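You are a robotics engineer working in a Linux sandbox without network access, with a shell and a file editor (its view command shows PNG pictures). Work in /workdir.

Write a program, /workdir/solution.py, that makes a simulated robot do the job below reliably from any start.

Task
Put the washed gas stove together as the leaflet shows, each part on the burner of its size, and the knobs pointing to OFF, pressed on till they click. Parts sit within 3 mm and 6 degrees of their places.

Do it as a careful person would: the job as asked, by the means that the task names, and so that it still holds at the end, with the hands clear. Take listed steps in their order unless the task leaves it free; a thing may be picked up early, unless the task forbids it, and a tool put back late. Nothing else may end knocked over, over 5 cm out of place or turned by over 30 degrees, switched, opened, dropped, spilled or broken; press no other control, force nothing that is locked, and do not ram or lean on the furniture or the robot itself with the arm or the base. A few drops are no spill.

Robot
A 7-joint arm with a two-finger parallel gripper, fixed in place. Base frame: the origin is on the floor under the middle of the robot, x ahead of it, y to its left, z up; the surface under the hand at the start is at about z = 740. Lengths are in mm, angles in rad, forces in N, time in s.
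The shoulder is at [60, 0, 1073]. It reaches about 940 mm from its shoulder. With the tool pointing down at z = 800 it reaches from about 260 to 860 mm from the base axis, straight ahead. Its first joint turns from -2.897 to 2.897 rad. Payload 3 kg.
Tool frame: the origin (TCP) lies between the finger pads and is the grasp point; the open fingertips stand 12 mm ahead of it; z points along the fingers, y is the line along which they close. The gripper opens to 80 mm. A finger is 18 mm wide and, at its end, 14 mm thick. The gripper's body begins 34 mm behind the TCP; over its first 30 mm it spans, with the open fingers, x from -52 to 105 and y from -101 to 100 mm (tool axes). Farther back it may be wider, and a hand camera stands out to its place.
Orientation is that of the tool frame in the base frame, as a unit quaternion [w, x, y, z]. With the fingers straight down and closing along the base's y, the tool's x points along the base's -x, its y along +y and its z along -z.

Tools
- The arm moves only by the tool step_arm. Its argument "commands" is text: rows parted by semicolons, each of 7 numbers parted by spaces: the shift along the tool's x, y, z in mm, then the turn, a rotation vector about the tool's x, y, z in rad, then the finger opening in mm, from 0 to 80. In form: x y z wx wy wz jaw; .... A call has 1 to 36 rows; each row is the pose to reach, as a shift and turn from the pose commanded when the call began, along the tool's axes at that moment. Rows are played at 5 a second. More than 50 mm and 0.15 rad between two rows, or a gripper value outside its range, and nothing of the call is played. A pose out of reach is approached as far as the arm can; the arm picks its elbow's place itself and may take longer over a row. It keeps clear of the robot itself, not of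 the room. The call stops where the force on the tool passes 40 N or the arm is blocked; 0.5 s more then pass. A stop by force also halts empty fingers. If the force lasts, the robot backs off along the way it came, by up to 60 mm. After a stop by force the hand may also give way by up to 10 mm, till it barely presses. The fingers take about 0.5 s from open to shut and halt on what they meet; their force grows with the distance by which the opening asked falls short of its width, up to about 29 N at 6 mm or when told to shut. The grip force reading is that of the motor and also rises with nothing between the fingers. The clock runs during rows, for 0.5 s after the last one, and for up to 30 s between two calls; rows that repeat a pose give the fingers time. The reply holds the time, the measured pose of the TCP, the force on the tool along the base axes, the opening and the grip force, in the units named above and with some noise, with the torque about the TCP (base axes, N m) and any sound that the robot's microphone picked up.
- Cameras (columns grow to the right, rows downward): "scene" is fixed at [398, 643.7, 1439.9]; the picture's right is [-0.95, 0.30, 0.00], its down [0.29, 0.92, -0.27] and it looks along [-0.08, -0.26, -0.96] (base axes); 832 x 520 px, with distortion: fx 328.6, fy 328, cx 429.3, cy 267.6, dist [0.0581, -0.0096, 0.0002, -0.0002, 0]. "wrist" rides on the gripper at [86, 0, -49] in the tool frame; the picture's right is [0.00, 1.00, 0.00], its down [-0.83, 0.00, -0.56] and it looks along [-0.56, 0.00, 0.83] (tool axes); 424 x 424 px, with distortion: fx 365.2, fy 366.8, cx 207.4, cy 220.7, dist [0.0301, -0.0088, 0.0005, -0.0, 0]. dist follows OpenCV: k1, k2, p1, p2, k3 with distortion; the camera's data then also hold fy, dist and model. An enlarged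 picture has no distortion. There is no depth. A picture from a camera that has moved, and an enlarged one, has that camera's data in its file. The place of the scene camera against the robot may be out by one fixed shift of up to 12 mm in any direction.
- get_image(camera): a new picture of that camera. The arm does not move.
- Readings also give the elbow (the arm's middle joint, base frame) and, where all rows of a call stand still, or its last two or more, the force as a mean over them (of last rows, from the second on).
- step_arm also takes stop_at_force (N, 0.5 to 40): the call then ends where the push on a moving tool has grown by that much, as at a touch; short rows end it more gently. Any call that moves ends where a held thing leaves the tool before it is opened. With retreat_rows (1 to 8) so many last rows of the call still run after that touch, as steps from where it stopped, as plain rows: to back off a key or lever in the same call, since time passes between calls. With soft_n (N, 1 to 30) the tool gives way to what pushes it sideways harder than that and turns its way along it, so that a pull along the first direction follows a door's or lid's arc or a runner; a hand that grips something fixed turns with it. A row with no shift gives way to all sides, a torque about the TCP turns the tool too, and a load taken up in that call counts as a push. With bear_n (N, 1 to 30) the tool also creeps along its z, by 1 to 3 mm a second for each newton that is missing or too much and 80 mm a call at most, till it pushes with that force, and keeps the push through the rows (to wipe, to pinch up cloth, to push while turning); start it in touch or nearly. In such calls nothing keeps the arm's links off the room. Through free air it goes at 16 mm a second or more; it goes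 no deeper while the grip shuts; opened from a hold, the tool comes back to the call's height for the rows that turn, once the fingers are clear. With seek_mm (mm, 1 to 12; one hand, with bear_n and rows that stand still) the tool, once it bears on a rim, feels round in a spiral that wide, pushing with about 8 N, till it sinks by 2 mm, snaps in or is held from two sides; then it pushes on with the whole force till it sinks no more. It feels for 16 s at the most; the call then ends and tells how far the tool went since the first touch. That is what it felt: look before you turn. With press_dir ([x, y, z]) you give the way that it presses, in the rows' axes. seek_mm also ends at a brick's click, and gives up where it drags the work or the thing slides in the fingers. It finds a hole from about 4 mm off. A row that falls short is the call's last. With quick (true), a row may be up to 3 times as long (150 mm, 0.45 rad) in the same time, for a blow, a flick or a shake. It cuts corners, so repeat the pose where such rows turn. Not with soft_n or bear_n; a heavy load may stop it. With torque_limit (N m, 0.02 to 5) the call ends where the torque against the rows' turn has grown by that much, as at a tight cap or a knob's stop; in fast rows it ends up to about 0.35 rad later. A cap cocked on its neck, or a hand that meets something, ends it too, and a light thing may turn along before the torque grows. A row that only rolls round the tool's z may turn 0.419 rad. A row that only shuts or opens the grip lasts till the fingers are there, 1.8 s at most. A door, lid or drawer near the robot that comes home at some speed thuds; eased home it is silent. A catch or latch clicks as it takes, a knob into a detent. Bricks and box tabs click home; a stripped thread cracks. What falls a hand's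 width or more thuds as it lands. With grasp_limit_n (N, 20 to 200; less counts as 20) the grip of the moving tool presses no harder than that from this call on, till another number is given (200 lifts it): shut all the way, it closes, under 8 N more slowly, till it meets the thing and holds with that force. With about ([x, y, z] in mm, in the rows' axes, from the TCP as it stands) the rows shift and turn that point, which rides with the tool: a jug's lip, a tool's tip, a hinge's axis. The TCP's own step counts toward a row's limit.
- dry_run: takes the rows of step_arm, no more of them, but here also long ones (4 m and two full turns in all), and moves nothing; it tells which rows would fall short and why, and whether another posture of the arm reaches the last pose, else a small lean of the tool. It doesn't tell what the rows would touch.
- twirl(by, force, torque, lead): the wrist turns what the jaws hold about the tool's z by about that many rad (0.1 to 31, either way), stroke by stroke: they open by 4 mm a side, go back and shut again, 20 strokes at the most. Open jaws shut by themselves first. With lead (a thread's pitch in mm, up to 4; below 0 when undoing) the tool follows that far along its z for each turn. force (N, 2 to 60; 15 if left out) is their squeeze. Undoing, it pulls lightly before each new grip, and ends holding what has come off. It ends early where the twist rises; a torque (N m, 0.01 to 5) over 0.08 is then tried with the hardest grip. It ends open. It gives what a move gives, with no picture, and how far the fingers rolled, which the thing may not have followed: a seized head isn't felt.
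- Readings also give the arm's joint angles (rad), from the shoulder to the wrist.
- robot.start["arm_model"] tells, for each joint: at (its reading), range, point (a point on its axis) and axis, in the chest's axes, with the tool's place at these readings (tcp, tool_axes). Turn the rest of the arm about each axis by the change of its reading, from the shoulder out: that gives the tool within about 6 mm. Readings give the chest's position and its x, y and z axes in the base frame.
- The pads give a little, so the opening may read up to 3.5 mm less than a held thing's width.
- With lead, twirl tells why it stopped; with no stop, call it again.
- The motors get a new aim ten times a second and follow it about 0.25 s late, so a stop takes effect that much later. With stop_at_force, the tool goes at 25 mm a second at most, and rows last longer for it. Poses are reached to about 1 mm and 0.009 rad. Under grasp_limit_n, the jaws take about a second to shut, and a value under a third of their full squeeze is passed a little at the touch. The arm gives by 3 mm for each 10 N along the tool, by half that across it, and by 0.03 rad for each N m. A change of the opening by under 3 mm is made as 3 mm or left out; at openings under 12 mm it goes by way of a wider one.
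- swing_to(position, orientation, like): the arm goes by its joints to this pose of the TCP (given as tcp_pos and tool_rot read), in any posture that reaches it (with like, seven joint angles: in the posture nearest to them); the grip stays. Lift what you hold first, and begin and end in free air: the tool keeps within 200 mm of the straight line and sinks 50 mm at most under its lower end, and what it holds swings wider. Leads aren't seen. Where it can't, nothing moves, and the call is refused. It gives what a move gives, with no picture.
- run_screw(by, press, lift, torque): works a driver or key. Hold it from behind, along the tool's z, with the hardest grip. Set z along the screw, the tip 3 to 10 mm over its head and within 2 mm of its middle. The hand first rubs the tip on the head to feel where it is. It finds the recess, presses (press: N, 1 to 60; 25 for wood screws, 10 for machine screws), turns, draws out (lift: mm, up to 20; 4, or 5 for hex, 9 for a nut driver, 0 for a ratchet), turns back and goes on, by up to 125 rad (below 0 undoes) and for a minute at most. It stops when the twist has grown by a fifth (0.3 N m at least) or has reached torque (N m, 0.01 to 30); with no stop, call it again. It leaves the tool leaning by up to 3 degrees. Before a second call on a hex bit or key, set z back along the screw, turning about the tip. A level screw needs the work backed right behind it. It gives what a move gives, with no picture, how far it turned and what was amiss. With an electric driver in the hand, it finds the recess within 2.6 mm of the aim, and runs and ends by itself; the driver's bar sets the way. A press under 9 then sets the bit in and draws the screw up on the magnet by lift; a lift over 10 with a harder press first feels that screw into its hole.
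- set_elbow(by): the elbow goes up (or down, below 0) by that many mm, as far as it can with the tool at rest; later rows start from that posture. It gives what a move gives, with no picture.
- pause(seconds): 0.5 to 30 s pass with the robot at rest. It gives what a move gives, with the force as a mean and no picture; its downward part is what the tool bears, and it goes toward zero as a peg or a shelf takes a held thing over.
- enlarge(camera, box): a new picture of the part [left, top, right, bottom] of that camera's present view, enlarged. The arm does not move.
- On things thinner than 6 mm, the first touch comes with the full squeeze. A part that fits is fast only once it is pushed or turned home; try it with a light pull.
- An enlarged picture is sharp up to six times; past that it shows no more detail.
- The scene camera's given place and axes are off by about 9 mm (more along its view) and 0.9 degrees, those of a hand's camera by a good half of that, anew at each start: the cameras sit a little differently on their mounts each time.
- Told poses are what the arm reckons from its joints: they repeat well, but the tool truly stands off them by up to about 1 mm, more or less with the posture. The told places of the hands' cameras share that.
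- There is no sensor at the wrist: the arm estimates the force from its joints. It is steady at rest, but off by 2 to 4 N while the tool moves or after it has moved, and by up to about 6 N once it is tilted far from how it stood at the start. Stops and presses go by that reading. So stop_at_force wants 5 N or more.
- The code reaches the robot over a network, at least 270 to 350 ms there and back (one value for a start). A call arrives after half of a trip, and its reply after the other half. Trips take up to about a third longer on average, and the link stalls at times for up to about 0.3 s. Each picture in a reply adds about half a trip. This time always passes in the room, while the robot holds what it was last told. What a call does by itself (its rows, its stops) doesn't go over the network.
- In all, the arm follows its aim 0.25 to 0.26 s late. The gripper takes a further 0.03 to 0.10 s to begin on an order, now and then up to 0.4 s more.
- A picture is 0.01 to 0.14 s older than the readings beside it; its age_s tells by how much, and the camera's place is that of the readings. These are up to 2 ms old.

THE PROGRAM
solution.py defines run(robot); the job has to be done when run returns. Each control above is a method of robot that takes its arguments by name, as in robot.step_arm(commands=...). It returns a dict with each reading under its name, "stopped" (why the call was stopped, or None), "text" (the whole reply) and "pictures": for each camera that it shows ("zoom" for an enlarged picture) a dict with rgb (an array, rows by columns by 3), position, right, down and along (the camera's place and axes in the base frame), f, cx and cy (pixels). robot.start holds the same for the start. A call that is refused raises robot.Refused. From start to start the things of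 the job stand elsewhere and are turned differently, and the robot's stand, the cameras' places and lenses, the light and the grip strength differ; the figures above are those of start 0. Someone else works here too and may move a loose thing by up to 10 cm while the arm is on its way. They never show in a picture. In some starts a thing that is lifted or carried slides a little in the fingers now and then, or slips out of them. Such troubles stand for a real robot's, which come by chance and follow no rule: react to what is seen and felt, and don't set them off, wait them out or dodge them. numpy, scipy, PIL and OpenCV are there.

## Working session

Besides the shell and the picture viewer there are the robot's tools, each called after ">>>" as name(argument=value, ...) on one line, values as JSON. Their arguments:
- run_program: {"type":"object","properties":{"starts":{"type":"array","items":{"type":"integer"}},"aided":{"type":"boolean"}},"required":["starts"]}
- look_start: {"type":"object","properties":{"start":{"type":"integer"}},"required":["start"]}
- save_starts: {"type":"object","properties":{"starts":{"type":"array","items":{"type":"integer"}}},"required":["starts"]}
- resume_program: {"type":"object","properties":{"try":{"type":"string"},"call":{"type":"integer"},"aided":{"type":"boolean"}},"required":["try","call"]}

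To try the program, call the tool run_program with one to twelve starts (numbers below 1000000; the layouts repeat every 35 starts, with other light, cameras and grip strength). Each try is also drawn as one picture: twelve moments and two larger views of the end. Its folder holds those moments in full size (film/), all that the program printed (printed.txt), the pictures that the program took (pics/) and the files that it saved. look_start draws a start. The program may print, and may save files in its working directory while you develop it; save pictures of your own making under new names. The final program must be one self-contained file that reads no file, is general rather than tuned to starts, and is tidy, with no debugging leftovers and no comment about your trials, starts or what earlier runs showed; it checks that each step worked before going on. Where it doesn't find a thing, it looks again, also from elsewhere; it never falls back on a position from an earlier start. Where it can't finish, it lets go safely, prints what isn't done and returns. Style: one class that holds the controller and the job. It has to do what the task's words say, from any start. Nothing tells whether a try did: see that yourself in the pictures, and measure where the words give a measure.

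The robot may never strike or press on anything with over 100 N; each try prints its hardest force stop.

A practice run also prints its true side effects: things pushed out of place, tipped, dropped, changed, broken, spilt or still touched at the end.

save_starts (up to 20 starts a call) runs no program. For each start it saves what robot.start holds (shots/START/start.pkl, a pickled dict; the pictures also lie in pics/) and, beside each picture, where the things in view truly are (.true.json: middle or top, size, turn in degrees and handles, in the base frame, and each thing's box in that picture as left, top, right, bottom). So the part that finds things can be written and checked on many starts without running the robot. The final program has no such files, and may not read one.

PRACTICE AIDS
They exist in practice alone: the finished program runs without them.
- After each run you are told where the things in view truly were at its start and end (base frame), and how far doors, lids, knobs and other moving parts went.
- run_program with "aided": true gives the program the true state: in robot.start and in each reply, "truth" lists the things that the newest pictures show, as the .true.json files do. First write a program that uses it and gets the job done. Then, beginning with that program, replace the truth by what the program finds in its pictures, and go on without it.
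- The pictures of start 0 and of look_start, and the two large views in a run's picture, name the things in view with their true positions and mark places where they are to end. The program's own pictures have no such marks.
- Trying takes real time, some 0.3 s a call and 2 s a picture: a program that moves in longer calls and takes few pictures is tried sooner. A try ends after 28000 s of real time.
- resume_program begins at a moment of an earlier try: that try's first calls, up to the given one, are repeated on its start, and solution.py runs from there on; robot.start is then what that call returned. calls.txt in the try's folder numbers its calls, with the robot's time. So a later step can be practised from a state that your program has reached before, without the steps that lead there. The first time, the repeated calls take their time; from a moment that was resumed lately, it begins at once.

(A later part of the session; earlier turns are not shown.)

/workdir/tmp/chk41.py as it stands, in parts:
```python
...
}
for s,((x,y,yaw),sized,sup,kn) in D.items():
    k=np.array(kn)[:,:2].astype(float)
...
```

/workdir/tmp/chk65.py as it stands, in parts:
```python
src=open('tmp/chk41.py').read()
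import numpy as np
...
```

View /workdir/tmp/e245.png

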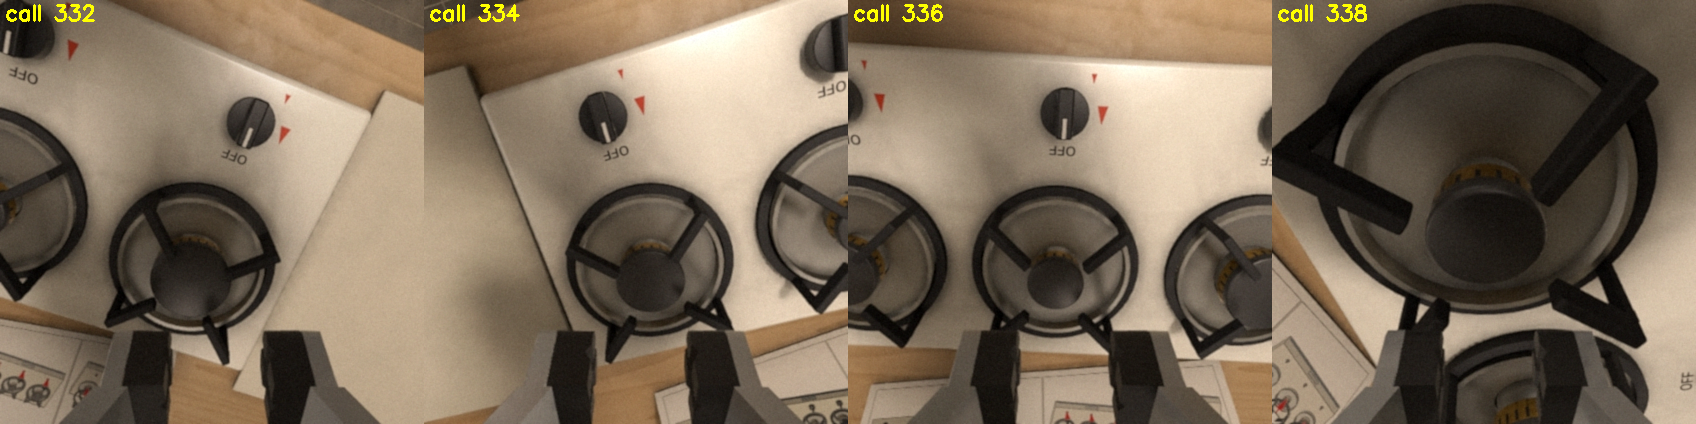

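View /workdir/tmp/s246.png

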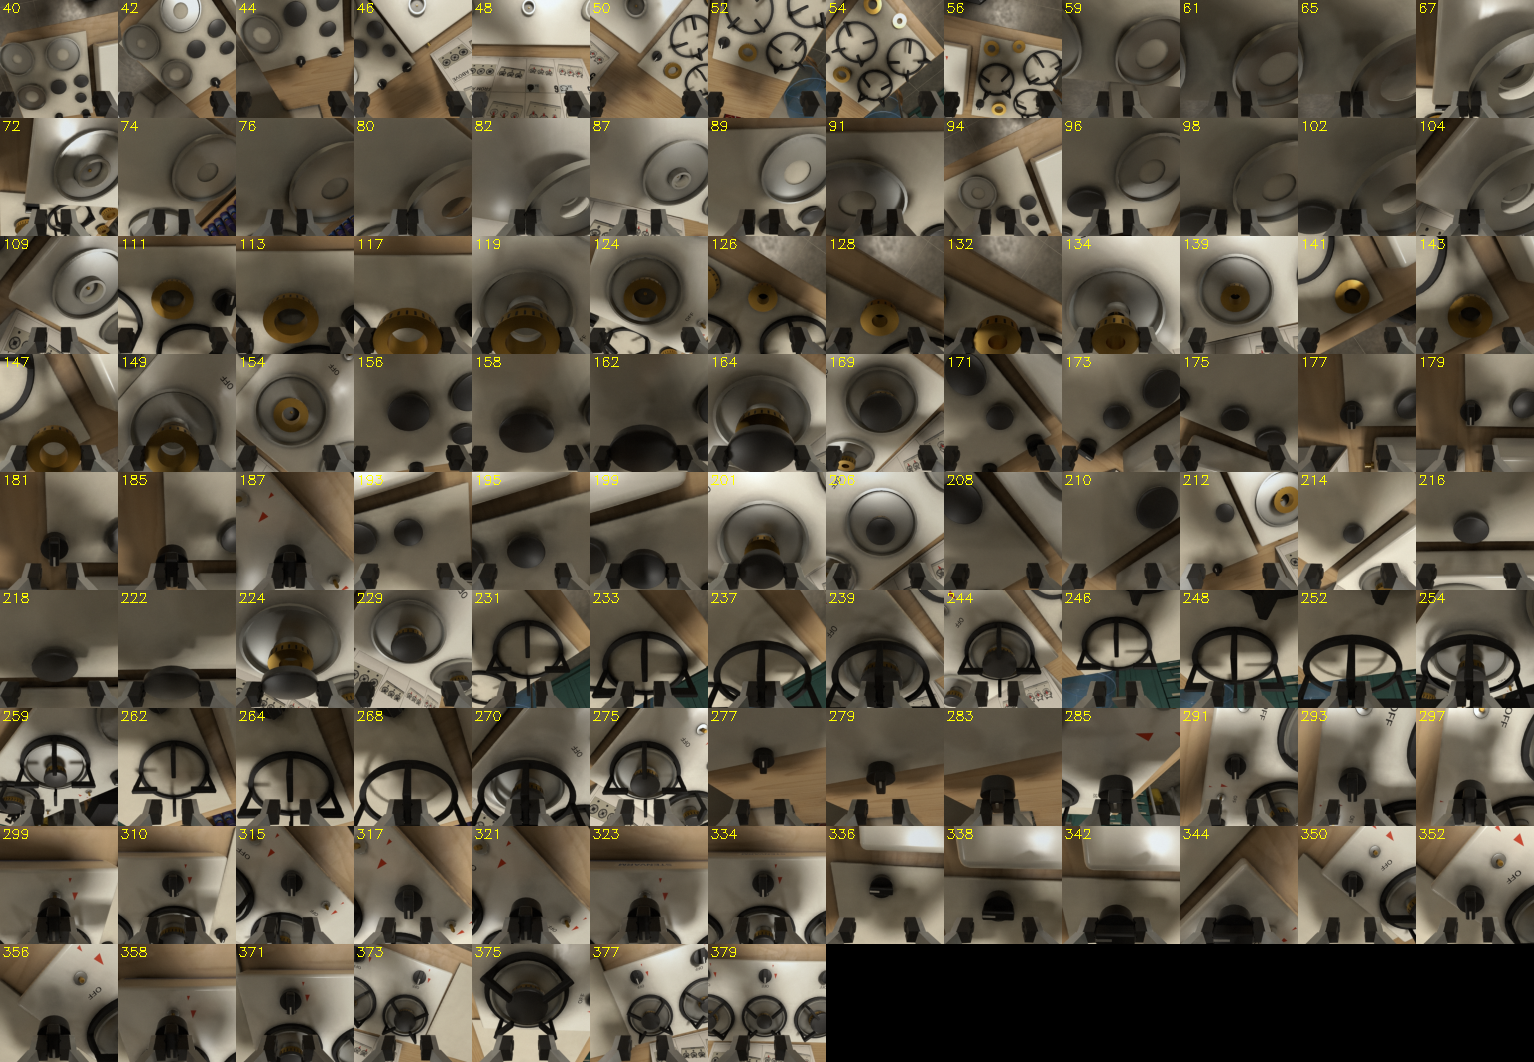

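View /workdir/tmp/s249.png

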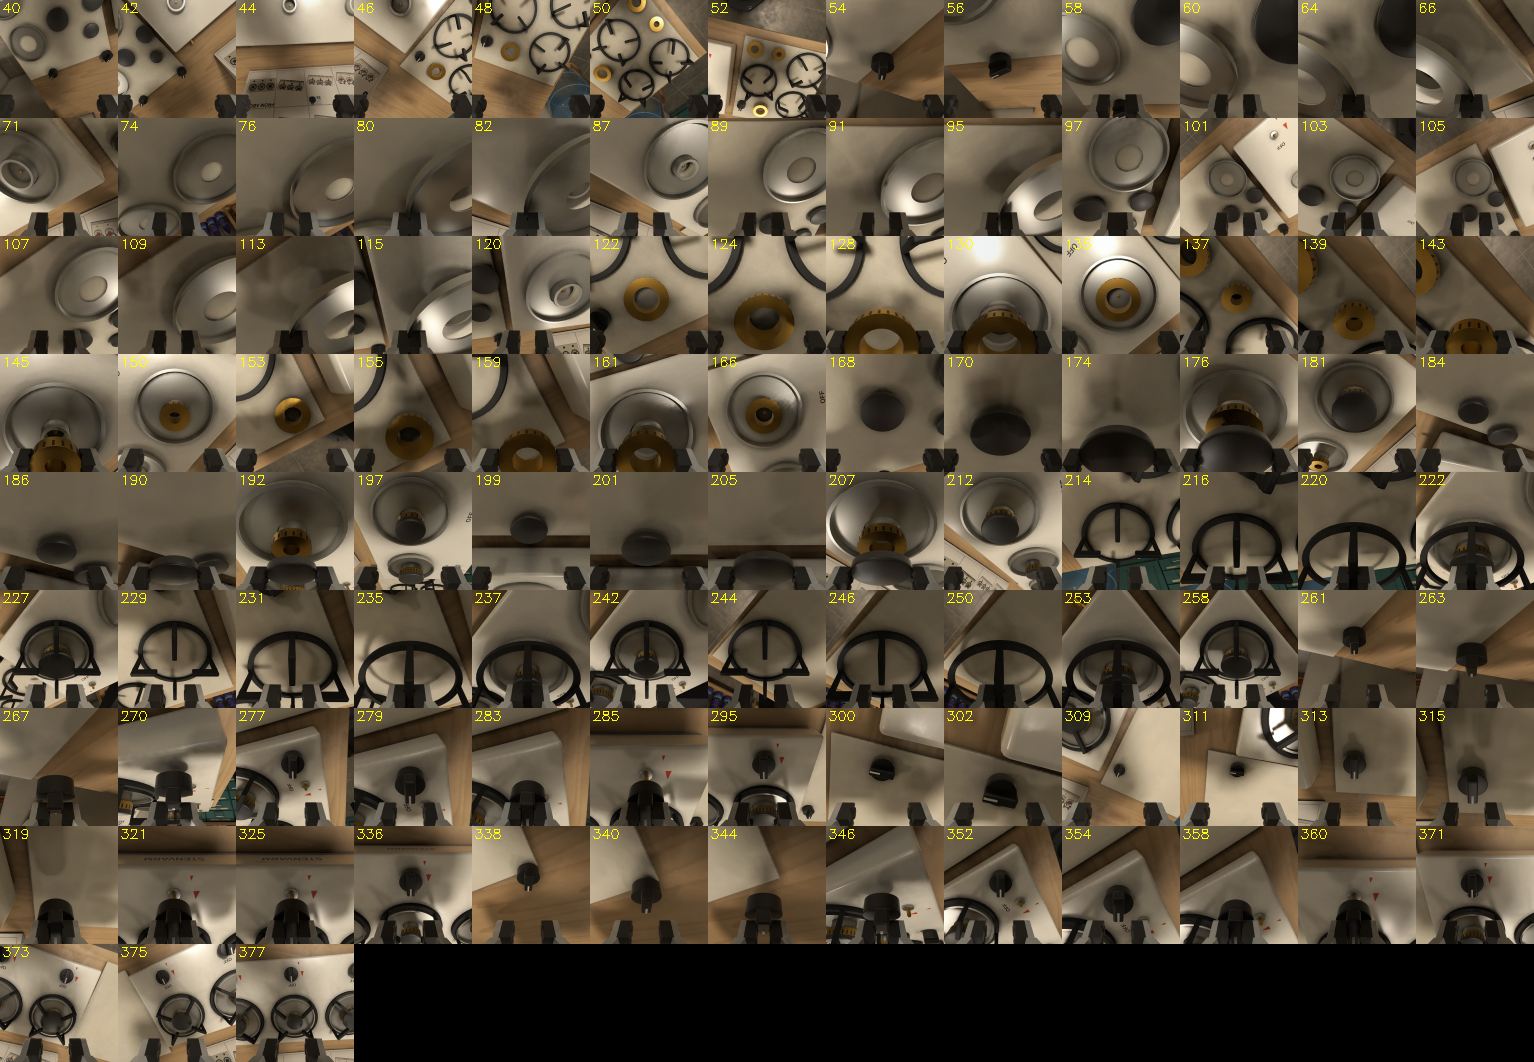

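View /workdir/tmp/s250.png

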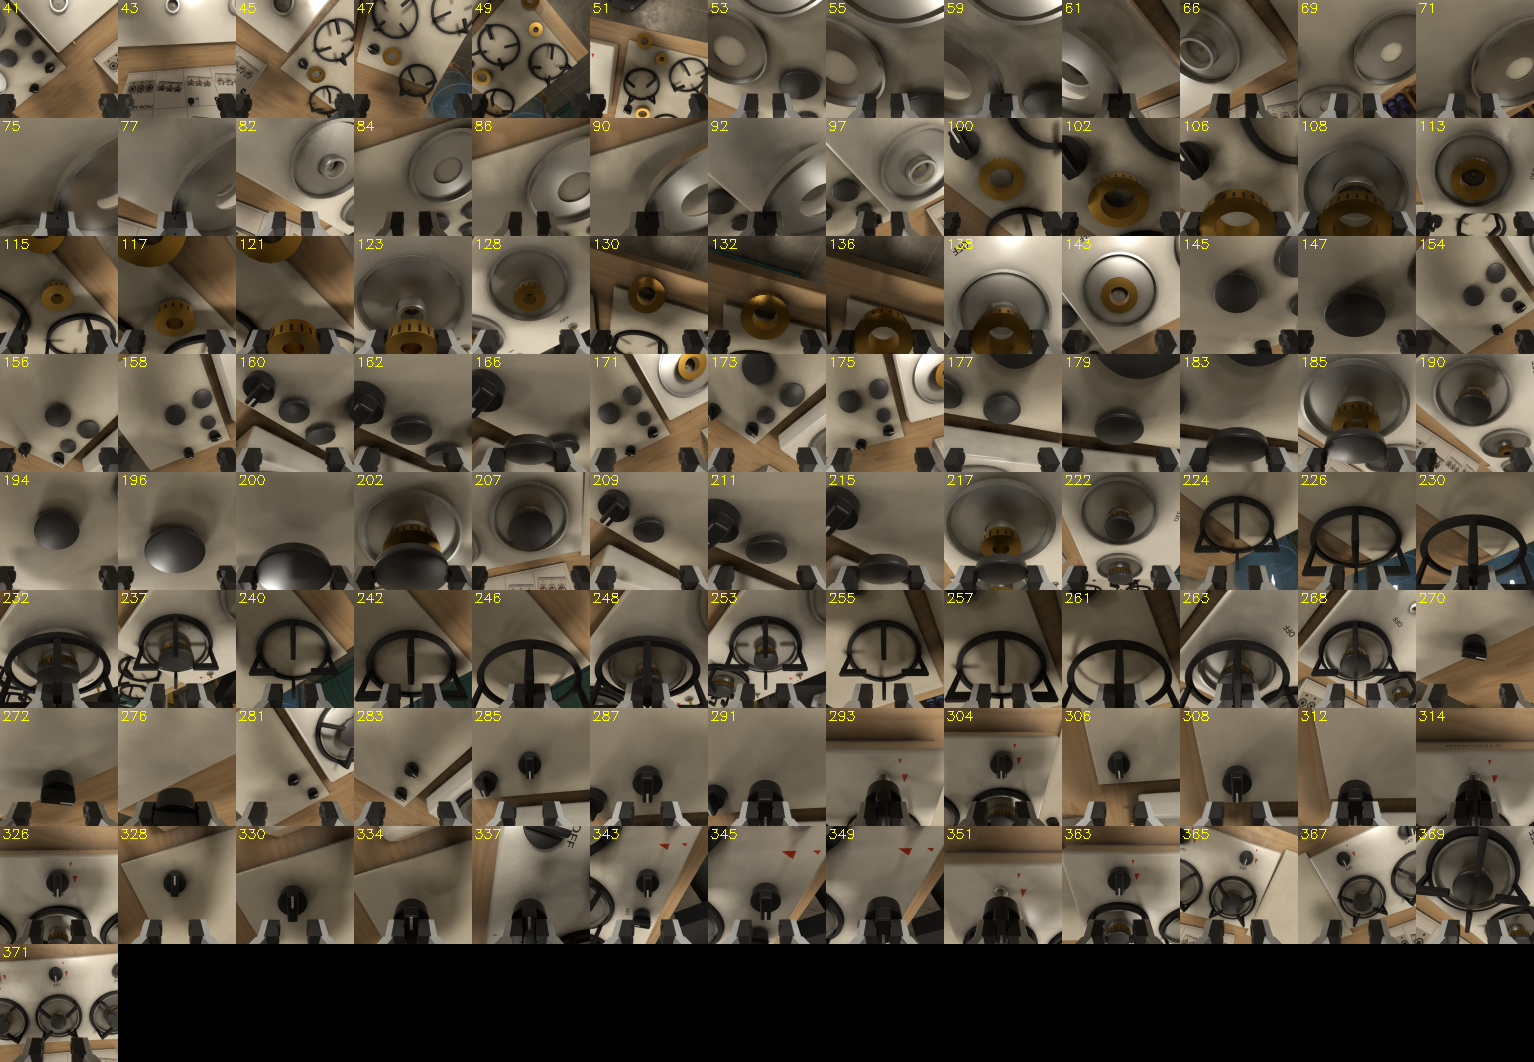

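>>> run_program(starts=[251,252,253,254,255,256,257,258,259,260,261,262])

```text
start 251: the program ran to its end; ended at 988 s after 359 calls; force stops 0; side effects: none; picture: runs/066_start251/film.png
truly, at the start (base frame, mm): gas stove middle [453.0, 283.0, 782.0], turned -45.0 degrees; large drip dish middle [875.0, -54.0, 754.0], turned -45.0 degrees; large burner crown middle [258.0, 654.0, 758.0], turned -45.0 degrees; large burner cap middle [767.0, 11.0, 755.0], turned -45.0 degrees; pan support middle [14.0, 594.0, 775.0], turned -45.0 degrees; small drip dish middle [765.0, -164.0, 754.0], turned -45.0 degrees; small burner crown middle [67.0, 477.0, 758.0], turned -45.0 degrees; small burner cap middle [757.0, 120.0, 755.0], turned -45.0 degrees; pan support middle [191.0, 537.0, 775.0], turned -30.0 degrees; medium drip dish middle [610.0, -76.0, 754.0], turned -157.0 degrees; medium burner crown middle [129.0, 419.0, 758.0], turned -45.0 degrees; medium burner cap middle [693.0, 71.0, 755.0], turned -45.0 degrees; pan support middle [134.0, 714.0, 775.0], turned -15.0 degrees; stove knob middle [344.0, 606.0, 761.0], turned -136.0 degrees; stove knob middle [934.0, 53.0, 761.0], turned 100.0 degrees; stove knob middle [817.0, 220.0, 758.0], turned 56.0 degrees
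truly, at the end (base frame, mm): gas stove middle [453.0, 283.0, 782.0], turned -45.0 degrees; large drip dish middle [351.0, 422.0, 812.0], turned -93.0 degrees; large burner crown middle [350.0, 422.0, 826.0], turned -45.0 degrees; large burner cap middle [349.0, 423.0, 837.0], turned -90.0 degrees; pan support middle [471.0, 302.0, 833.0], turned -135.0 degrees; small drip dish middle [472.0, 302.0, 812.0], turned -134.0 degrees; small burner crown middle [470.0, 302.0, 826.0], turned -118.0 degrees; small burner cap middle [469.0, 302.0, 837.0], turned -90.0 degrees; pan support middle [591.0, 182.0, 833.0], turned -135.0 degrees; medium drip dish middle [592.0, 181.0, 812.0], turned 158.0 degrees; medium burner crown middle [592.0, 182.0, 826.0], turned -122.0 degrees; medium burner cap middle [591.0, 181.0, 837.0], turned -75.0 degrees; pan support middle [351.0, 422.0, 833.0], turned 45.0 degrees; stove knob middle [259.0, 330.0, 823.0], turned -44.0 degrees; stove knob middle [379.0, 209.0, 823.0], turned -45.0 degrees; stove knob middle [499.0, 89.0, 823.0], turned -45.0 degrees
The stove is put together.

start 252: the program ran to its end; ended at 916 s after 338 calls; force stops 0; side effects: none; picture: runs/066_start252/film.png
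truly, at the start (base frame, mm): gas stove middle [470.0, -70.0, 782.0], turned -90.0 degrees; large drip dish middle [530.0, -607.0, 754.0], turned -90.0 degrees; large burner crown middle [595.0, 330.0, 758.0], turned -90.0 degrees; large burner cap middle [500.0, -485.0, 755.0], turned -90.0 degrees; pan support middle [380.0, 460.0, 775.0], turned -90.0 degrees; small drip dish middle [348.0, -612.0, 754.0], turned -124.0 degrees; small burner crown middle [335.0, 340.0, 758.0], turned -90.0 degrees; small burner cap middle [570.0, -400.0, 755.0], turned -90.0 degrees; pan support middle [465.0, 295.0, 775.0], turned -75.0 degrees; medium drip dish middle [370.0, -445.0, 754.0], turned -90.0 degrees; medium burner crown middle [337.0, 255.0, 758.0], turned -90.0 degrees; medium burner cap middle [490.0, -390.0, 755.0], turned -90.0 degrees; pan support middle [550.0, 460.0, 775.0], turned -60.0 degrees; stove knob middle [615.0, 234.0, 761.0], turned 161.0 degrees; stove knob middle [653.0, -370.0, 761.0], turned 32.0 degrees
truly, at the end (base frame, mm): gas stove middle [470.0, -70.0, 782.0], turned -90.0 degrees; large drip dish middle [497.0, 100.0, 812.0], turned -87.0 degrees; large burner crown middle [496.0, 100.0, 826.0], turned -31.0 degrees; large burner cap middle [496.0, 100.0, 837.0], turned 180.0 degrees; pan support middle [496.0, -69.0, 833.0], turned 180.0 degrees; small drip dish middle [496.0, -70.0, 812.0], turned 138.0 degrees; small burner crown middle [496.0, -70.0, 826.0], turned -150.0 degrees; small burner cap middle [495.0, -70.0, 837.0], turned -90.0 degrees; pan support middle [497.0, -241.0, 833.0], turned -180.0 degrees; medium drip dish middle [497.0, -239.0, 812.0], turned -108.0 degrees; medium burner crown middle [496.0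, -240.0, 826.0], turned 180.0 degrees; medium burner cap middle [496.0, -240.0, 837.0], turned -90.0 degrees; pan support middle [496.0, 100.0, 833.0], turned 0.0 degrees; stove knob middle [366.0, -70.0, 823.0], turned -90.0 degrees; stove knob middle [366.0, -240.0, 823.0], turned -90.0 degrees; stove knob middle [366.0, 100.0, 823.0], turned -90.0 degrees
The stove is put together.

start 253: the program ran to its end; ended at 933 s after 352 calls; force stops 0; side effects: none; picture: runs/066_start253/film.png
truly, at the start (base frame, mm): gas stove middle [411.0, 305.0, 782.0], turned -45.0 degrees; large drip dish middle [839.0, -19.0, 754.0], turned -45.0 degrees; large burner crown middle [223.0, 689.0, 758.0], turned -45.0 degrees; large burner cap middle [732.0, 46.0, 755.0], turned -45.0 degrees; pan support middle [-21.0, 629.0, 775.0], turned -45.0 degrees; small drip dish middle [730.0, -129.0, 754.0], turned -45.0 degrees; small burner crown middle [32.0, 513.0, 758.0], turned -45.0 degrees; small burner cap middle [708.0, 162.0, 755.0], turned 122.0 degrees; pan support middle [156.0, 573.0, 775.0], turned -30.0 degrees; medium drip dish middle [600.0, -6.0, 754.0], turned -150.0 degrees; medium burner crown middle [93.0, 454.0, 758.0], turned -45.0 degrees; medium burner cap middle [658.0, 106.0, 755.0], turned -45.0 degrees; pan support middle [99.0, 750.0, 775.0], turned -15.0 degrees; stove knob middle [279.0, 626.0, 761.0], turned -45.0 degrees; stove knob middle [773.0, 136.0, 761.0], turned 169.0 degrees; pan support board middle [113.0, 643.0, 744.0], turned -45.0 degrees
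truly, at the end (base frame, mm): gas stove middle [411.0, 305.0, 782.0], turned -45.0 degrees; large drip dish middle [308.0, 443.0, 812.0], turned -144.0 degrees; large burner crown middle [309.0, 443.0, 826.0], turned -32.0 degrees; large burner cap middle [308.0, 443.0, 837.0], turned -75.0 degrees; pan support middle [430.0, 323.0, 833.0], turned -135.0 degrees; small drip dish middle [430.0, 323.0, 812.0], turned -126.0 degrees; small burner crown middle [430.0, 323.0, 826.0], turned -120.0 degrees; small burner cap middle [429.0, 324.0, 837.0], turned 78.0 degrees; pan support middle [551.0, 204.0, 833.0], turned -135.0 degrees; medium drip dish middle [551.0, 203.0, 812.0], turned -135.0 degrees; medium burner crown middle [551.0, 204.0, 826.0], turned -120.0 degrees; medium burner cap middle [551.0, 204.0, 837.0], turned -60.0 degrees; pan support middle [309.0, 443.0, 833.0], turned 45.0 degrees; stove knob middle [338.0, 231.0, 823.0], turned -45.0 degrees; stove knob middle [459.0, 112.0, 823.0], turned -45.0 degrees; stove knob middle [217.0, 350.0, 823.0], turned -45.0 degrees
The stove is put together.

start 254: the program ran to its end; ended at 868 s after 324 calls; force stops 0; side effects: none; picture: runs/066_start254/film.png
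truly, at the start (base frame, mm): gas stove middle [488.0, 78.0, 782.0], turned -90.0 degrees; large drip dish middle [530.0, -457.0, 754.0], turned -90.0 degrees; large burner crown middle [597.0, 475.0, 758.0], turned -92.0 degrees; large burner cap middle [488.0, -340.0, 755.0], turned 77.0 degrees; pan support middle [387.0, 613.0, 775.0], turned -92.0 degrees; small drip dish middle [375.0, -457.0, 754.0], turned -90.0 degrees; small burner crown middle [318.0, 478.0, 758.0], turned -108.0 degrees; small burner cap middle [570.0, -250.0, 755.0], turned -90.0 degrees; pan support middle [465.0, 444.0, 775.0], turned -77.0 degrees; medium drip dish middle [370.0, -295.0, 754.0], turned -90.0 degrees; medium burner crown middle [325.0, 409.0, 758.0], turned -93.0 degrees; medium burner cap middle [490.0, -240.0, 755.0], turned -90.0 degrees; pan support middle [556.0, 606.0, 775.0], turned -62.0 degrees; stove knob middle [588.0, 390.0, 761.0], turned -92.0 degrees; stove knob middle [666.0, -220.0, 761.0], turned 164.0 degrees; stove knob middle [659.0, -405.0, 761.0], turned 168.0 degrees
truly, at the end (base frame, mm): gas stove middle [488.0, 78.0, 782.0], turned -90.0 degrees; large drip dish middle [514.0, 248.0, 812.0], turned 54.0 degrees; large burner crown middle [516.0, 248.0, 826.0], turned -78.0 degrees; large burner cap middle [515.0, 247.0, 837.0], turned 167.0 degrees; pan support middle [513.0, 77.0, 833.0], turned 0.0 degrees; small drip dish middle [515.0, 79.0, 812.0], turned -161.0 degrees; small burner crown middle [514.0, 77.0, 826.0], turned 174.0 degrees; small burner cap middle [514.0, 77.0, 837.0], turned -91.0 degrees; pan support middle [516.0, 247.0, 833.0], turned -91.0 degrees; medium drip dish middle [515.0, -93.0, 812.0], turned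 -129.0 degrees; medium burner crown middle [513.0, -93.0, 826.0], turned 145.0 degrees; medium burner cap middle [513.0, -93.0, 837.0], turned -90.0 degrees; pan support middle [513.0, -92.0, 833.0], turned 90.0 degrees; stove knob middle [385.0, 249.0, 823.0], turned -90.0 degrees; stove knob middle [383.0, -91.0, 823.0], turned -90.0 degrees; stove knob middle [384.0, 79.0, 823.0], turned -91.0 degrees
The stove is put together.

start 255: the program ran to its end; ended at 871 s after 324 calls; force stops 0; side effects: none; picture: runs/066_start255/film.png
truly, at the start (base frame, mm): gas stove middle [401.0, 370.0, 782.0], turned -45.0 degrees; large drip dish middle [839.0, 52.0, 754.0], turned -45.0 degrees; large burner crown middle [223.0, 760.0, 758.0], turned -45.0 degrees; large burner cap middle [732.0, 117.0, 755.0], turned -45.0 degrees; pan support middle [-21.0, 700.0, 775.0], turned -45.0 degrees; small drip dish middle [730.0, -58.0, 754.0], turned -45.0 degrees; small burner crown middle [3.0, 549.0, 754.0], turned -99.0 degrees; small burner cap middle [742.0, 209.0, 755.0], turned 54.0 degrees; pan support middle [156.0, 643.0, 775.0], turned -30.0 degrees; medium drip dish middle [612.0, 53.0, 754.0], turned -45.0 degrees; medium burner crown middle [93.0, 525.0, 758.0], turned -45.0 degrees; medium burner cap middle [658.0, 177.0, 755.0], turned -45.0 degrees; pan support middle [99.0, 820.0, 775.0], turned -15.0 degrees; stove knob middle [279.0, 697.0, 761.0], turned -45.0 degrees; stove knob middle [874.0, 206.0, 761.0], turned 13.0 degrees; stove knob middle [753.0, 352.0, 753.0], turned 68.0 degrees
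truly, at the end (base frame, mm): gas stove middle [401.0, 370.0, 782.0], turned -45.0 degrees; large drip dish middle [301.0, 509.0, 812.0], turned -174.0 degrees; large burner crown middle [300.0, 510.0, 826.0], turned -87.0 degrees; large burner cap middle [299.0, 509.0, 837.0], turned -91.0 degrees; pan support middle [300.0, 510.0, 833.0], turned -136.0 degrees; small drip dish middle [419.0, 389.0, 812.0], turned -121.0 degrees; small burner crown middle [420.0, 389.0, 826.0], turned -117.0 degrees; small burner cap middle [419.0, 389.0, 837.0], turned 114.0 degrees; pan support middle [539.0, 267.0, 833.0], turned -135.0 degrees; medium drip dish middle [539.0, 268.0, 812.0], turned -28.0 degrees; medium burner crown middle [539.0, 267.0, 826.0], turned -166.0 degrees; medium burner cap middle [538.0, 267.0, 837.0], turned -45.0 degrees; pan support middle [419.0, 389.0, 833.0], turned 45.0 degrees; stove knob middle [446.0, 176.0, 823.0], turned -46.0 degrees; stove knob middle [327.0, 297.0, 823.0], turned -46.0 degrees; stove knob middle [208.0, 418.0, 823.0], turned -46.0 degrees
The stove is put together.

start 256: the program ran to its end; ended at 987 s after 359 calls; force stops 0; side effects: none; picture: runs/066_start256/film.png
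truly, at the start (base frame, mm): gas stove middle [417.0, 318.0, 782.0], turned -45.0 degrees; large drip dish middle [864.0, 1.0, 754.0], turned -31.0 degrees; large burner crown middle [223.0, 689.0, 758.0], turned -45.0 degrees; large burner cap middle [732.0, 46.0, 755.0], turned -45.0 degrees; pan support middle [-21.0, 629.0, 775.0], turned -45.0 degrees; small drip dish middle [692.0, -142.0, 754.0], turned 140.0 degrees; small burner crown middle [32.0, 513.0, 758.0], turned -45.0 degrees; small burner cap middle [721.0, 156.0, 755.0], turned -45.0 degrees; pan support middle [156.0, 573.0, 775.0], turned -30.0 degrees; medium drip dish middle [612.0, -18.0, 754.0], turned -45.0 degrees; medium burner crown middle [93.0, 454.0, 758.0], turned -45.0 degrees; medium burner cap middle [658.0, 106.0, 755.0], turned -45.0 degrees; pan support middle [99.0, 750.0, 775.0], turned -15.0 degrees; stove knob middle [289.0, 639.0, 761.0], turned 177.0 degrees; stove knob middle [904.0, 126.0, 759.0], turned 120.0 degrees; stove knob middle [839.0, 191.0, 759.0], turned -20.0 degrees
truly, at the end (base frame, mm): gas stove middle [417.0, 318.0, 782.0], turned -45.0 degrees; large drip dish middle [316.0, 457.0, 812.0], turned -159.0 degrees; large burner crown middle [315.0, 457.0, 826.0], turned -75.0 degrees; large burner cap middle [314.0, 457.0, 837.0], turned -90.0 degrees; pan support middle [436.0, 337.0, 833.0], turned -134.0 degrees; small drip dish middle [435.0, 336.0, 812.0], turned 102.0 degrees; small burner crown middle [435.0, 337.0, 826.0], turned -105.0 degrees; small burner cap middle [435.0, 338.0, 837.0], turned -90.0 degrees; pan support middle [316.0, 457.0, 833.0], turned -45.0 degrees; medium drip dish middle [556.0, 217.0, 812.0], turned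 -72.0 degrees; medium burner crown middle [556.0, 216.0, 826.0], turned -124.0 degrees; medium burner cap middle [556.0, 216.0, 837.0], turned -91.0 degrees; pan support middle [555.0, 217.0, 833.0], turned -44.0 degrees; stove knob middle [344.0, 245.0, 823.0], turned -45.0 degrees; stove knob middle [223.0, 365.0, 823.0], turned -45.0 degrees; stove knob middle [464.0, 124.0, 823.0], turned -45.0 degrees
The stove is put together.

start 257: the program ran to its end; ended at 956 s after 361 calls; force stops 0; side effects: none; picture: runs/066_start257/film.png
truly, at the start (base frame, mm): gas stove middle [417.0, 389.0, 782.0], turned -45.0 degrees; large drip dish middle [839.0, 52.0, 754.0], turned -45.0 degrees; large burner crown middle [223.0, 760.0, 758.0], turned -45.0 degrees; large burner cap middle [732.0, 117.0, 755.0], turned -45.0 degrees; pan support middle [-21.0, 700.0, 775.0], turned -45.0 degrees; small drip dish middle [730.0, -58.0, 754.0], turned -45.0 degrees; small burner crown middle [19.0, 555.0, 758.0], turned -165.0 degrees; small burner cap middle [721.0, 226.0, 755.0], turned -45.0 degrees; pan support middle [156.0, 643.0, 775.0], turned -30.0 degrees; medium drip dish middle [612.0, 53.0, 754.0], turned -45.0 degrees; medium burner crown middle [93.0, 525.0, 758.0], turned -45.0 degrees; medium burner cap middle [658.0, 177.0, 755.0], turned -45.0 degrees; pan support middle [99.0, 820.0, 775.0], turned -15.0 degrees; stove knob middle [314.0, 714.0, 761.0], turned -86.0 degrees; stove knob middle [880.0, 144.0, 761.0], turned -141.0 degrees; stove knob middle [824.0, 192.0, 761.0], turned -162.0 degrees
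truly, at the end (base frame, mm): gas stove middle [417.0, 389.0, 782.0], turned -45.0 degrees; large drip dish middle [317.0, 527.0, 812.0], turned -159.0 degrees; large burner crown middle [315.0, 528.0, 826.0], turned 120.0 degrees; large burner cap middle [315.0, 527.0, 837.0], turned -90.0 degrees; pan support middle [436.0, 408.0, 833.0], turned -135.0 degrees; small drip dish middle [437.0, 408.0, 812.0], turned -135.0 degrees; small burner crown middle [436.0, 407.0, 826.0], turned -165.0 degrees; small burner cap middle [436.0, 407.0, 837.0], turned -90.0 degrees; pan support middle [556.0, 287.0, 833.0], turned -135.0 degrees; medium drip dish middle [557.0, 288.0, 812.0], turned -67.0 degrees; medium burner crown middle [556.0, 287.0, 826.0], turned -150.0 degrees; medium burner cap middle [556.0, 287.0, 837.0], turned -75.0 degrees; pan support middle [315.0, 528.0, 833.0], turned 45.0 degrees; stove knob middle [464.0, 195.0, 823.0], turned -45.0 degrees; stove knob middle [344.0, 315.0, 823.0], turned -45.0 degrees; stove knob middle [223.0, 436.0, 823.0], turned -45.0 degrees
The stove is put together.

start 258: the program ran to its end; ended at 914 s after 349 calls; force stops 0; side effects: none; picture: runs/066_start258/film.png
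truly, at the start (base frame, mm): gas stove middle [470.0, -170.0, 782.0], turned -90.0 degrees; large drip dish middle [530.0, -707.0, 754.0], turned -90.0 degrees; large burner crown middle [595.0, 230.0, 758.0], turned -90.0 degrees; large burner cap middle [500.0, -585.0, 755.0], turned -90.0 degrees; pan support middle [380.0, 360.0, 775.0], turned -90.0 degrees; small drip dish middle [375.0, -707.0, 754.0], turned -90.0 degrees; small burner crown middle [313.0, 239.0, 758.0], turned -15.0 degrees; small burner cap middle [570.0, -473.0, 755.0], turned 2.0 degrees; pan support middle [465.0, 195.0, 775.0], turned -75.0 degrees; medium drip dish middle [345.0, -540.0, 754.0], turned -93.0 degrees; medium burner crown middle [337.0, 155.0, 758.0], turned -90.0 degrees; medium burner cap middle [476.0, -477.0, 755.0], turned -170.0 degrees; pan support middle [550.0, 360.0, 775.0], turned -60.0 degrees; stove knob middle [590.0, 145.0, 761.0], turned -90.0 degrees; stove knob middle [678.0, -593.0, 759.0], turned -106.0 degrees; stove knob middle [600.0, -547.0, 761.0], turned -69.0 degrees
truly, at the end (base frame, mm): gas stove middle [470.0, -170.0, 782.0], turned -90.0 degrees; large drip dish middle [495.0, 0.0, 812.0], turned 156.0 degrees; large burner crown middle [496.0, 0.0, 826.0], turned -30.0 degrees; large burner cap middle [496.0, 0.0, 837.0], turned 15.0 degrees; pan support middle [497.0, -170.0, 833.0], turned 180.0 degrees; small drip dish middle [496.0, -170.0, 812.0], turned 171.0 degrees; small burner crown middle [496.0, -170.0, 826.0], turned -75.0 degrees; small burner cap middle [497.0, -169.0, 837.0], turned 2.0 degrees; pan support middle [496.0, -340.0, 833.0], turned 180.0 degrees; medium drip dish middle [497.0, -340.0, 812.0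], turned -123.0 degrees; medium burner crown middle [496.0, -340.0, 826.0], turned -180.0 degrees; medium burner cap middle [496.0, -340.0, 837.0], turned 145.0 degrees; pan support middle [497.0, 1.0, 833.0], turned -91.0 degrees; stove knob middle [366.0, 0.0, 823.0], turned -90.0 degrees; stove knob middle [366.0, -340.0, 823.0], turned -90.0 degrees; stove knob middle [366.0, -170.0, 823.0], turned -90.0 degrees
The stove is put together.

start 259: the program ran to its end; ended at 852 s after 315 calls; force stops 0; side effects: none; picture: runs/066_start259/film.png
truly, at the start (base frame, mm): gas stove middle [470.0, 80.0, 782.0], turned -90.0 degrees; large drip dish middle [530.0, -457.0, 754.0], turned -90.0 degrees; large burner crown middle [595.0, 480.0, 758.0], turned -90.0 degrees; large burner cap middle [500.0, -335.0, 755.0], turned -90.0 degrees; pan support middle [380.0, 610.0, 775.0], turned -90.0 degrees; small drip dish middle [375.0, -457.0, 754.0], turned -90.0 degrees; small burner crown middle [315.0, 493.0, 758.0], turned -39.0 degrees; small burner cap middle [570.0, -250.0, 755.0], turned -90.0 degrees; pan support middle [465.0, 445.0, 775.0], turned -75.0 degrees; medium drip dish middle [369.0, -311.0, 754.0], turned -1.0 degrees; medium burner crown middle [337.0, 405.0, 758.0], turned -90.0 degrees; medium burner cap middle [490.0, -240.0, 755.0], turned -90.0 degrees; pan support middle [550.0, 610.0, 775.0], turned -60.0 degrees; stove knob middle [590.0, 395.0, 761.0], turned -90.0 degrees; stove knob middle [684.0, -372.0, 758.0], turned -16.0 degrees; stove knob middle [682.0, -268.0, 758.0], turned 144.0 degrees
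truly, at the end (base frame, mm): gas stove middle [470.0, 80.0, 782.0], turned -90.0 degrees; large drip dish middle [497.0, 251.0, 812.0], turned 53.0 degrees; large burner crown middle [496.0, 250.0, 826.0], turned -75.0 degrees; large burner cap middle [496.0, 250.0, 837.0], turned 0.0 degrees; pan support middle [496.0, 250.0, 833.0], turned 0.0 degrees; small drip dish middle [496.0, 81.0, 812.0], turned -162.0 degrees; small burner crown middle [496.0, 80.0, 826.0], turned -129.0 degrees; small burner cap middle [496.0, 80.0, 837.0], turned -90.0 degrees; pan support middle [496.0, -90.0, 833.0], turned -89.0 degrees; medium drip dish middle [496.0, -90.0, 812.0], turned -21.0 degrees; medium burner crown middle [496.0, -90.0, 826.0], turned 180.0 degrees; medium burner cap middle [496.0, -90.0, 837.0], turned -90.0 degrees; pan support middle [495.0, 80.0, 833.0], turned 0.0 degrees; stove knob middle [366.0, 250.0, 823.0], turned -90.0 degrees; stove knob middle [366.0, -90.0, 823.0], turned -90.0 degrees; stove knob middle [366.0, 80.0, 823.0], turned -90.0 degrees
The stove is put together.

start 260: the program ran to its end; ended at 936 s after 338 calls; force stops 0; side effects: none; picture: runs/066_start260/film.png
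truly, at the start (base frame, mm): gas stove middle [470.0, 80.0, 782.0], turned -90.0 degrees; large drip dish middle [530.0, -457.0, 754.0], turned -90.0 degrees; large burner crown middle [595.0, 475.0, 758.0], turned -92.0 degrees; large burner cap middle [500.0, -335.0, 755.0], turned -90.0 degrees; pan support middle [384.0, 611.0, 775.0], turned -92.0 degrees; small drip dish middle [375.0, -457.0, 754.0], turned -90.0 degrees; small burner crown middle [336.0, 492.0, 758.0], turned -92.0 degrees; small burner cap middle [570.0, -250.0, 755.0], turned -90.0 degrees; pan support middle [464.0, 443.0, 775.0], turned -77.0 degrees; medium drip dish middle [344.0, -304.0, 754.0], turned -81.0 degrees; medium burner crown middle [335.0, 407.0, 758.0], turned -92.0 degrees; medium burner cap middle [490.0, -240.0, 755.0], turned -90.0 degrees; pan support middle [554.0, 606.0, 775.0], turned -62.0 degrees; stove knob middle [622.0, 411.0, 761.0], turned -94.0 degrees; stove knob middle [682.0, -224.0, 758.0], turned -90.0 degrees; stove knob middle [719.0, -443.0, 753.0], turned 144.0 degrees
truly, at the end (base frame, mm): gas stove middle [470.0, 80.0, 782.0], turned -90.0 degrees; large drip dish middle [496.0, 249.0, 812.0], turned -94.0 degrees; large burner crown middle [496.0, 250.0, 826.0], turned -78.0 degrees; large burner cap middle [496.0, 250.0, 837.0], turned 0.0 degrees; pan support middle [496.0, 80.0, 833.0], turned 0.0 degrees; small drip dish middle [496.0, 81.0, 812.0], turned -121.0 degrees; small burner crown middle [496.0, 80.0, 826.0], turned -152.0 degrees; small burner cap middle [497.0, 80.0, 837.0], turned -90.0 degrees; pan support middle [496.0, -90.0, 833.0], turned -91.0 degrees; medium drip dish middle [496.0, -90.0, 812.0], turned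 -62.0 degrees; medium burner crown middle [496.0, -90.0, 826.0], turned 148.0 degrees; medium burner cap middle [497.0, -90.0, 837.0], turned -90.0 degrees; pan support middle [496.0, 250.0, 833.0], turned 0.0 degrees; stove knob middle [366.0, 250.0, 823.0], turned -90.0 degrees; stove knob middle [366.0, 80.0, 823.0], turned -90.0 degrees; stove knob middle [366.0, -90.0, 823.0], turned -90.0 degrees
The stove is put together.

start 261: the program ran to its end; ended at 855 s after 313 calls; force stops 0; side effects: none; picture: runs/066_start261/film.png
truly, at the start (base frame, mm): gas stove middle [453.0, 283.0, 782.0], turned -45.0 degrees; large drip dish middle [875.0, -54.0, 754.0], turned -45.0 degrees; large burner crown middle [258.0, 654.0, 758.0], turned -45.0 degrees; large burner cap middle [767.0, 11.0, 755.0], turned -45.0 degrees; pan support middle [14.0, 594.0, 775.0], turned -45.0 degrees; small drip dish middle [765.0, -164.0, 754.0], turned -45.0 degrees; small burner crown middle [67.0, 477.0, 758.0], turned -45.0 degrees; small burner cap middle [757.0, 120.0, 755.0], turned -45.0 degrees; pan support middle [191.0, 537.0, 775.0], turned -30.0 degrees; medium drip dish middle [623.0, -86.0, 754.0], turned 140.0 degrees; medium burner crown middle [105.0, 391.0, 758.0], turned 15.0 degrees; medium burner cap middle [682.0, 58.0, 755.0], turned 46.0 degrees; pan support middle [134.0, 714.0, 775.0], turned -15.0 degrees; stove knob middle [352.0, 607.0, 761.0], turned 166.0 degrees; stove knob middle [824.0, 161.0, 761.0], turned 57.0 degrees; stove knob middle [817.0, 74.0, 761.0], turned -60.0 degrees
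truly, at the end (base frame, mm): gas stove middle [453.0, 283.0, 782.0], turned -45.0 degrees; large drip dish middle [352.0, 422.0, 812.0], turned -159.0 degrees; large burner crown middle [351.0, 422.0, 826.0], turned -90.0 degrees; large burner cap middle [351.0, 421.0, 837.0], turned 15.0 degrees; pan support middle [472.0, 301.0, 833.0], turned -135.0 degrees; small drip dish middle [471.0, 302.0, 812.0], turned 45.0 degrees; small burner crown middle [471.0, 302.0, 826.0], turned -135.0 degrees; small burner cap middle [470.0, 302.0, 837.0], turned -90.0 degrees; pan support middle [592.0, 181.0, 833.0], turned -135.0 degrees; medium drip dish middle [592.0, 182.0, 812.0], turned 90.0 degrees; medium burner crown middle [592.0, 181.0, 826.0], turned -92.0 degrees; medium burner cap middle [592.0, 181.0, 837.0], turned 1.0 degrees; pan support middle [351.0, 421.0, 833.0], turned 45.0 degrees; stove knob middle [379.0, 209.0, 823.0], turned -45.0 degrees; stove knob middle [499.0, 89.0, 823.0], turned -45.0 degrees; stove knob middle [259.0, 330.0, 823.0], turned -45.0 degrees
The stove is put together.

start 262: the program ran to its end; ended at 951 s after 340 calls; force stops 0; side effects: none; picture: runs/066_start262/film.png
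truly, at the start (base frame, mm): gas stove middle [417.0, 318.0, 782.0], turned -45.0 degrees; large drip dish middle [839.0, -19.0, 754.0], turned -45.0 degrees; large burner crown middle [223.0, 689.0, 758.0], turned -45.0 degrees; large burner cap middle [732.0, 46.0, 755.0], turned -45.0 degrees; pan support middle [-21.0, 629.0, 775.0], turned -45.0 degrees; small drip dish middle [730.0, -129.0, 754.0], turned -45.0 degrees; small burner crown middle [32.0, 513.0, 758.0], turned -45.0 degrees; small burner cap middle [701.0, 163.0, 755.0], turned 91.0 degrees; pan support middle [155.0, 573.0, 775.0], turned -30.0 degrees; medium drip dish middle [590.0, -36.0, 754.0], turned 155.0 degrees; medium burner crown middle [93.0, 454.0, 758.0], turned -45.0 degrees; medium burner cap middle [638.0, 96.0, 755.0], turned 52.0 degrees; pan support middle [99.0, 750.0, 775.0], turned -15.0 degrees; stove knob middle [279.0, 626.0, 761.0], turned -45.0 degrees; stove knob middle [863.0, 106.0, 761.0], turned -25.0 degrees; stove knob middle [820.0, 166.0, 761.0], turned -80.0 degrees
truly, at the end (base frame, mm): gas stove middle [417.0, 318.0, 782.0], turned -45.0 degrees; large drip dish middle [315.0, 457.0, 812.0], turned -129.0 degrees; large burner crown middle [315.0, 457.0, 826.0], turned -45.0 degrees; large burner cap middle [315.0, 457.0, 837.0], turned -75.0 degrees; pan support middle [435.0, 336.0, 833.0], turned -135.0 degrees; small drip dish middle [435.0, 337.0, 812.0], turned -126.0 degrees; small burner crown middle [435.0, 337.0, 826.0], turned -120.0 degrees; small burner cap middle [435.0, 337.0, 837.0], turned 59.0 degrees; pan support middle [556.0, 216.0, 833.0], turned -135.0 degrees; medium drip dish middle [557.0, 217.0, 812.0], turned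 129.0 degrees; medium burner crown middle [555.0, 216.0, 826.0], turned -120.0 degrees; medium burner cap middle [555.0, 216.0, 837.0], turned 22.0 degrees; pan support middle [315.0, 457.0, 833.0], turned 45.0 degrees; stove knob middle [464.0, 125.0, 823.0], turned -45.0 degrees; stove knob middle [344.0, 245.0, 823.0], turned -45.0 degrees; stove knob middle [223.0, 365.0, 823.0], turned -45.0 degrees
The stove is put together.
```

```bash
cd /workdir && cat > tmp/chk66.py <<'E'
src=open('tmp/chk41.py').read()
import numpy as np
D={
251:((453,283,-45),[(351,422),(350,422),(349,423),(472,302),(470,302),(469,302),(592,181),(592,182),(591,181)],[(471,302,-135),(591,182,-135),(351,422,45)],[(259,330,-44),(379,209,-45),(499,89,-45)]),
252:((470,-70,-90),[(497,100),(496,100),(496,100),(496,-70),(496,-70),(495,-70),(497,-239),(496,-240),(496,-240)],[(496,-69,180),(497,-241,-180),(496,100,0)],[(366,-70,-90),(366,-240,-90),(366,100,-90)]),
253:((411,305,-45),[(308,443),(309,443),(308,443),(430,323),(430,323),(429,324),(551,203),(551,204),(551,204)],[(430,323,-135),(551,204,-135),(309,443,45)],[(338,231,-45),(459,112,-45),(217,350,-45)]),
254:((488,78,-90),[(514,248),(516,248),(515,247),(515,79),(514,77),(514,77),(515,-93),(513,-93),(513,-93)],[(513,77,0),(516,247,-91),(513,-92,90)],[(385,249,-90),(383,-91,-90),(384,79,-91)]),
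255:((401,370,-45),[(301,509),(300,510),(299,509),(419,389),(420,389),(419,389),(539,268),(539,267),(538,267)],[(300,510,-136),(539,267,-135),(419,389,45)],[(446,176,-46),(327,297,-46),(208,418,-46)]),
256:((417,318,-45),[(316,457),(315,457),(314,457),(435,336),(435,337),(435,338),(556,217),(556,216),(556,216)],[(436,337,-134),(316,457,-45),(555,217,-44)],[(344,245,-45),(223,365,-45),(464,124,-45)]),
257:((417,389,-45),[(317,527),(315,528),(315,527),(437,408),(436,407),(436,407),(557,288),(556,287),(556,287)],[(436,408,-135),(556,287,-135),(315,528,45)],[(464,195,-45),(344,315,-45),(223,436,-45)]),
258:((470,-170,-90),[(495,0),(496,0),(496,0),(496,-170),(496,-170),(497,-169),(497,-340),(496,-340),(496,-340)],[(497,-170,180),(496,-340,180),(497,1,-91)],[(366,0,-90),(366,-340,-90),(366,-170,-90)]),
259:((470,80,-90),[(497,251),(496,250),(496,250),(496,81),(496,80),(496,80),(496,-90),(496,-90),(496,-90)],[(496,250,0),(496,-90,-89),(495,80,0)],[(366,250,-90),(366,-90,-90),(366,80,-90)]),
260:((470,80,-90),[(496,249),(496,250),(496,250),(496,81),(496,80),(497,80),(496,-90),(496,-90),(497,-90)],[(496,80,0),(496,-90,-91),(496,250,0)],[(366,250,-90),(366,80,-90),(366,-90,-90)]),
261:((453,283,-45),[(352,422),(351,422),(351,421),(471,302),(471,302),(470,302),(592,182),(592,181),(592,181)],[(472,301,-135),(592,181,-135),(351,421,45)],[(379,209,-45),(499,89,-45),(259,330,-45)]),
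262:((417,318,-45),[(315,457),(315,457),(315,457),(435,337),(435,337),(435,337),(557,217),(555,216),(555,216)],[(435,336,-135),(556,216,-135),(315,457,45)],[(464,125,-45),(344,245,-45),(223,365,-45)]),
}
exec(src[src.index('for s,((x'):].replace('k[2]','k[-1]'))
E
python3 tmp/chk66.py; md5sum solution.py
```

```text
251 worst mm: sized 2.7 supports 1.2 knobs 0.7; worst turn 1 deg; supports on [0, 1, 2]
252 worst mm: sized 1.4 supports 1.4 knobs 0.0; worst turn 0 deg; supports on [0, 1, 2]
253 worst mm: sized 1.4 supports 1.0 knobs 0.5; worst turn 0 deg; supports on [0, 1, 2]
254 worst mm: sized 2.2 supports 1.3 knobs 0.4; worst turn 1 deg; supports on [0, 1, 2]
255 worst mm: sized 1.4 supports 0.9 knobs 0.5; worst turn 1 deg; supports on [0, 1, 2]
256 worst mm: sized 1.7 supports 1.0 knobs 0.8; worst turn 1 deg; supports on [0, 1, 2]
257 worst mm: sized 1.9 supports 0.9 knobs 0.7; worst turn 0 deg; supports on [0, 1, 2]
258 worst mm: sized 1.4 supports 1.4 knobs 0.0; worst turn 1 deg; supports on [0, 1, 2]
259 worst mm: sized 1.4 supports 1.0 knobs 0.0; worst turn 1 deg; supports on [0, 1, 2]
260 worst mm: sized 1.0 supports 0.0 knobs 0.0; worst turn 1 deg; supports on [0, 1, 2]
261 worst mm: sized 1.6 supports 0.9 knobs 0.7; worst turn 0 deg; supports on [0, 1, 2]
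262 worst mm: sized 1.3 supports 0.6 knobs 0.8; worst turn 0 deg; supports on [0, 1, 2]
10255a83835e860fd423c2cb5d3d751d  solution.py
```

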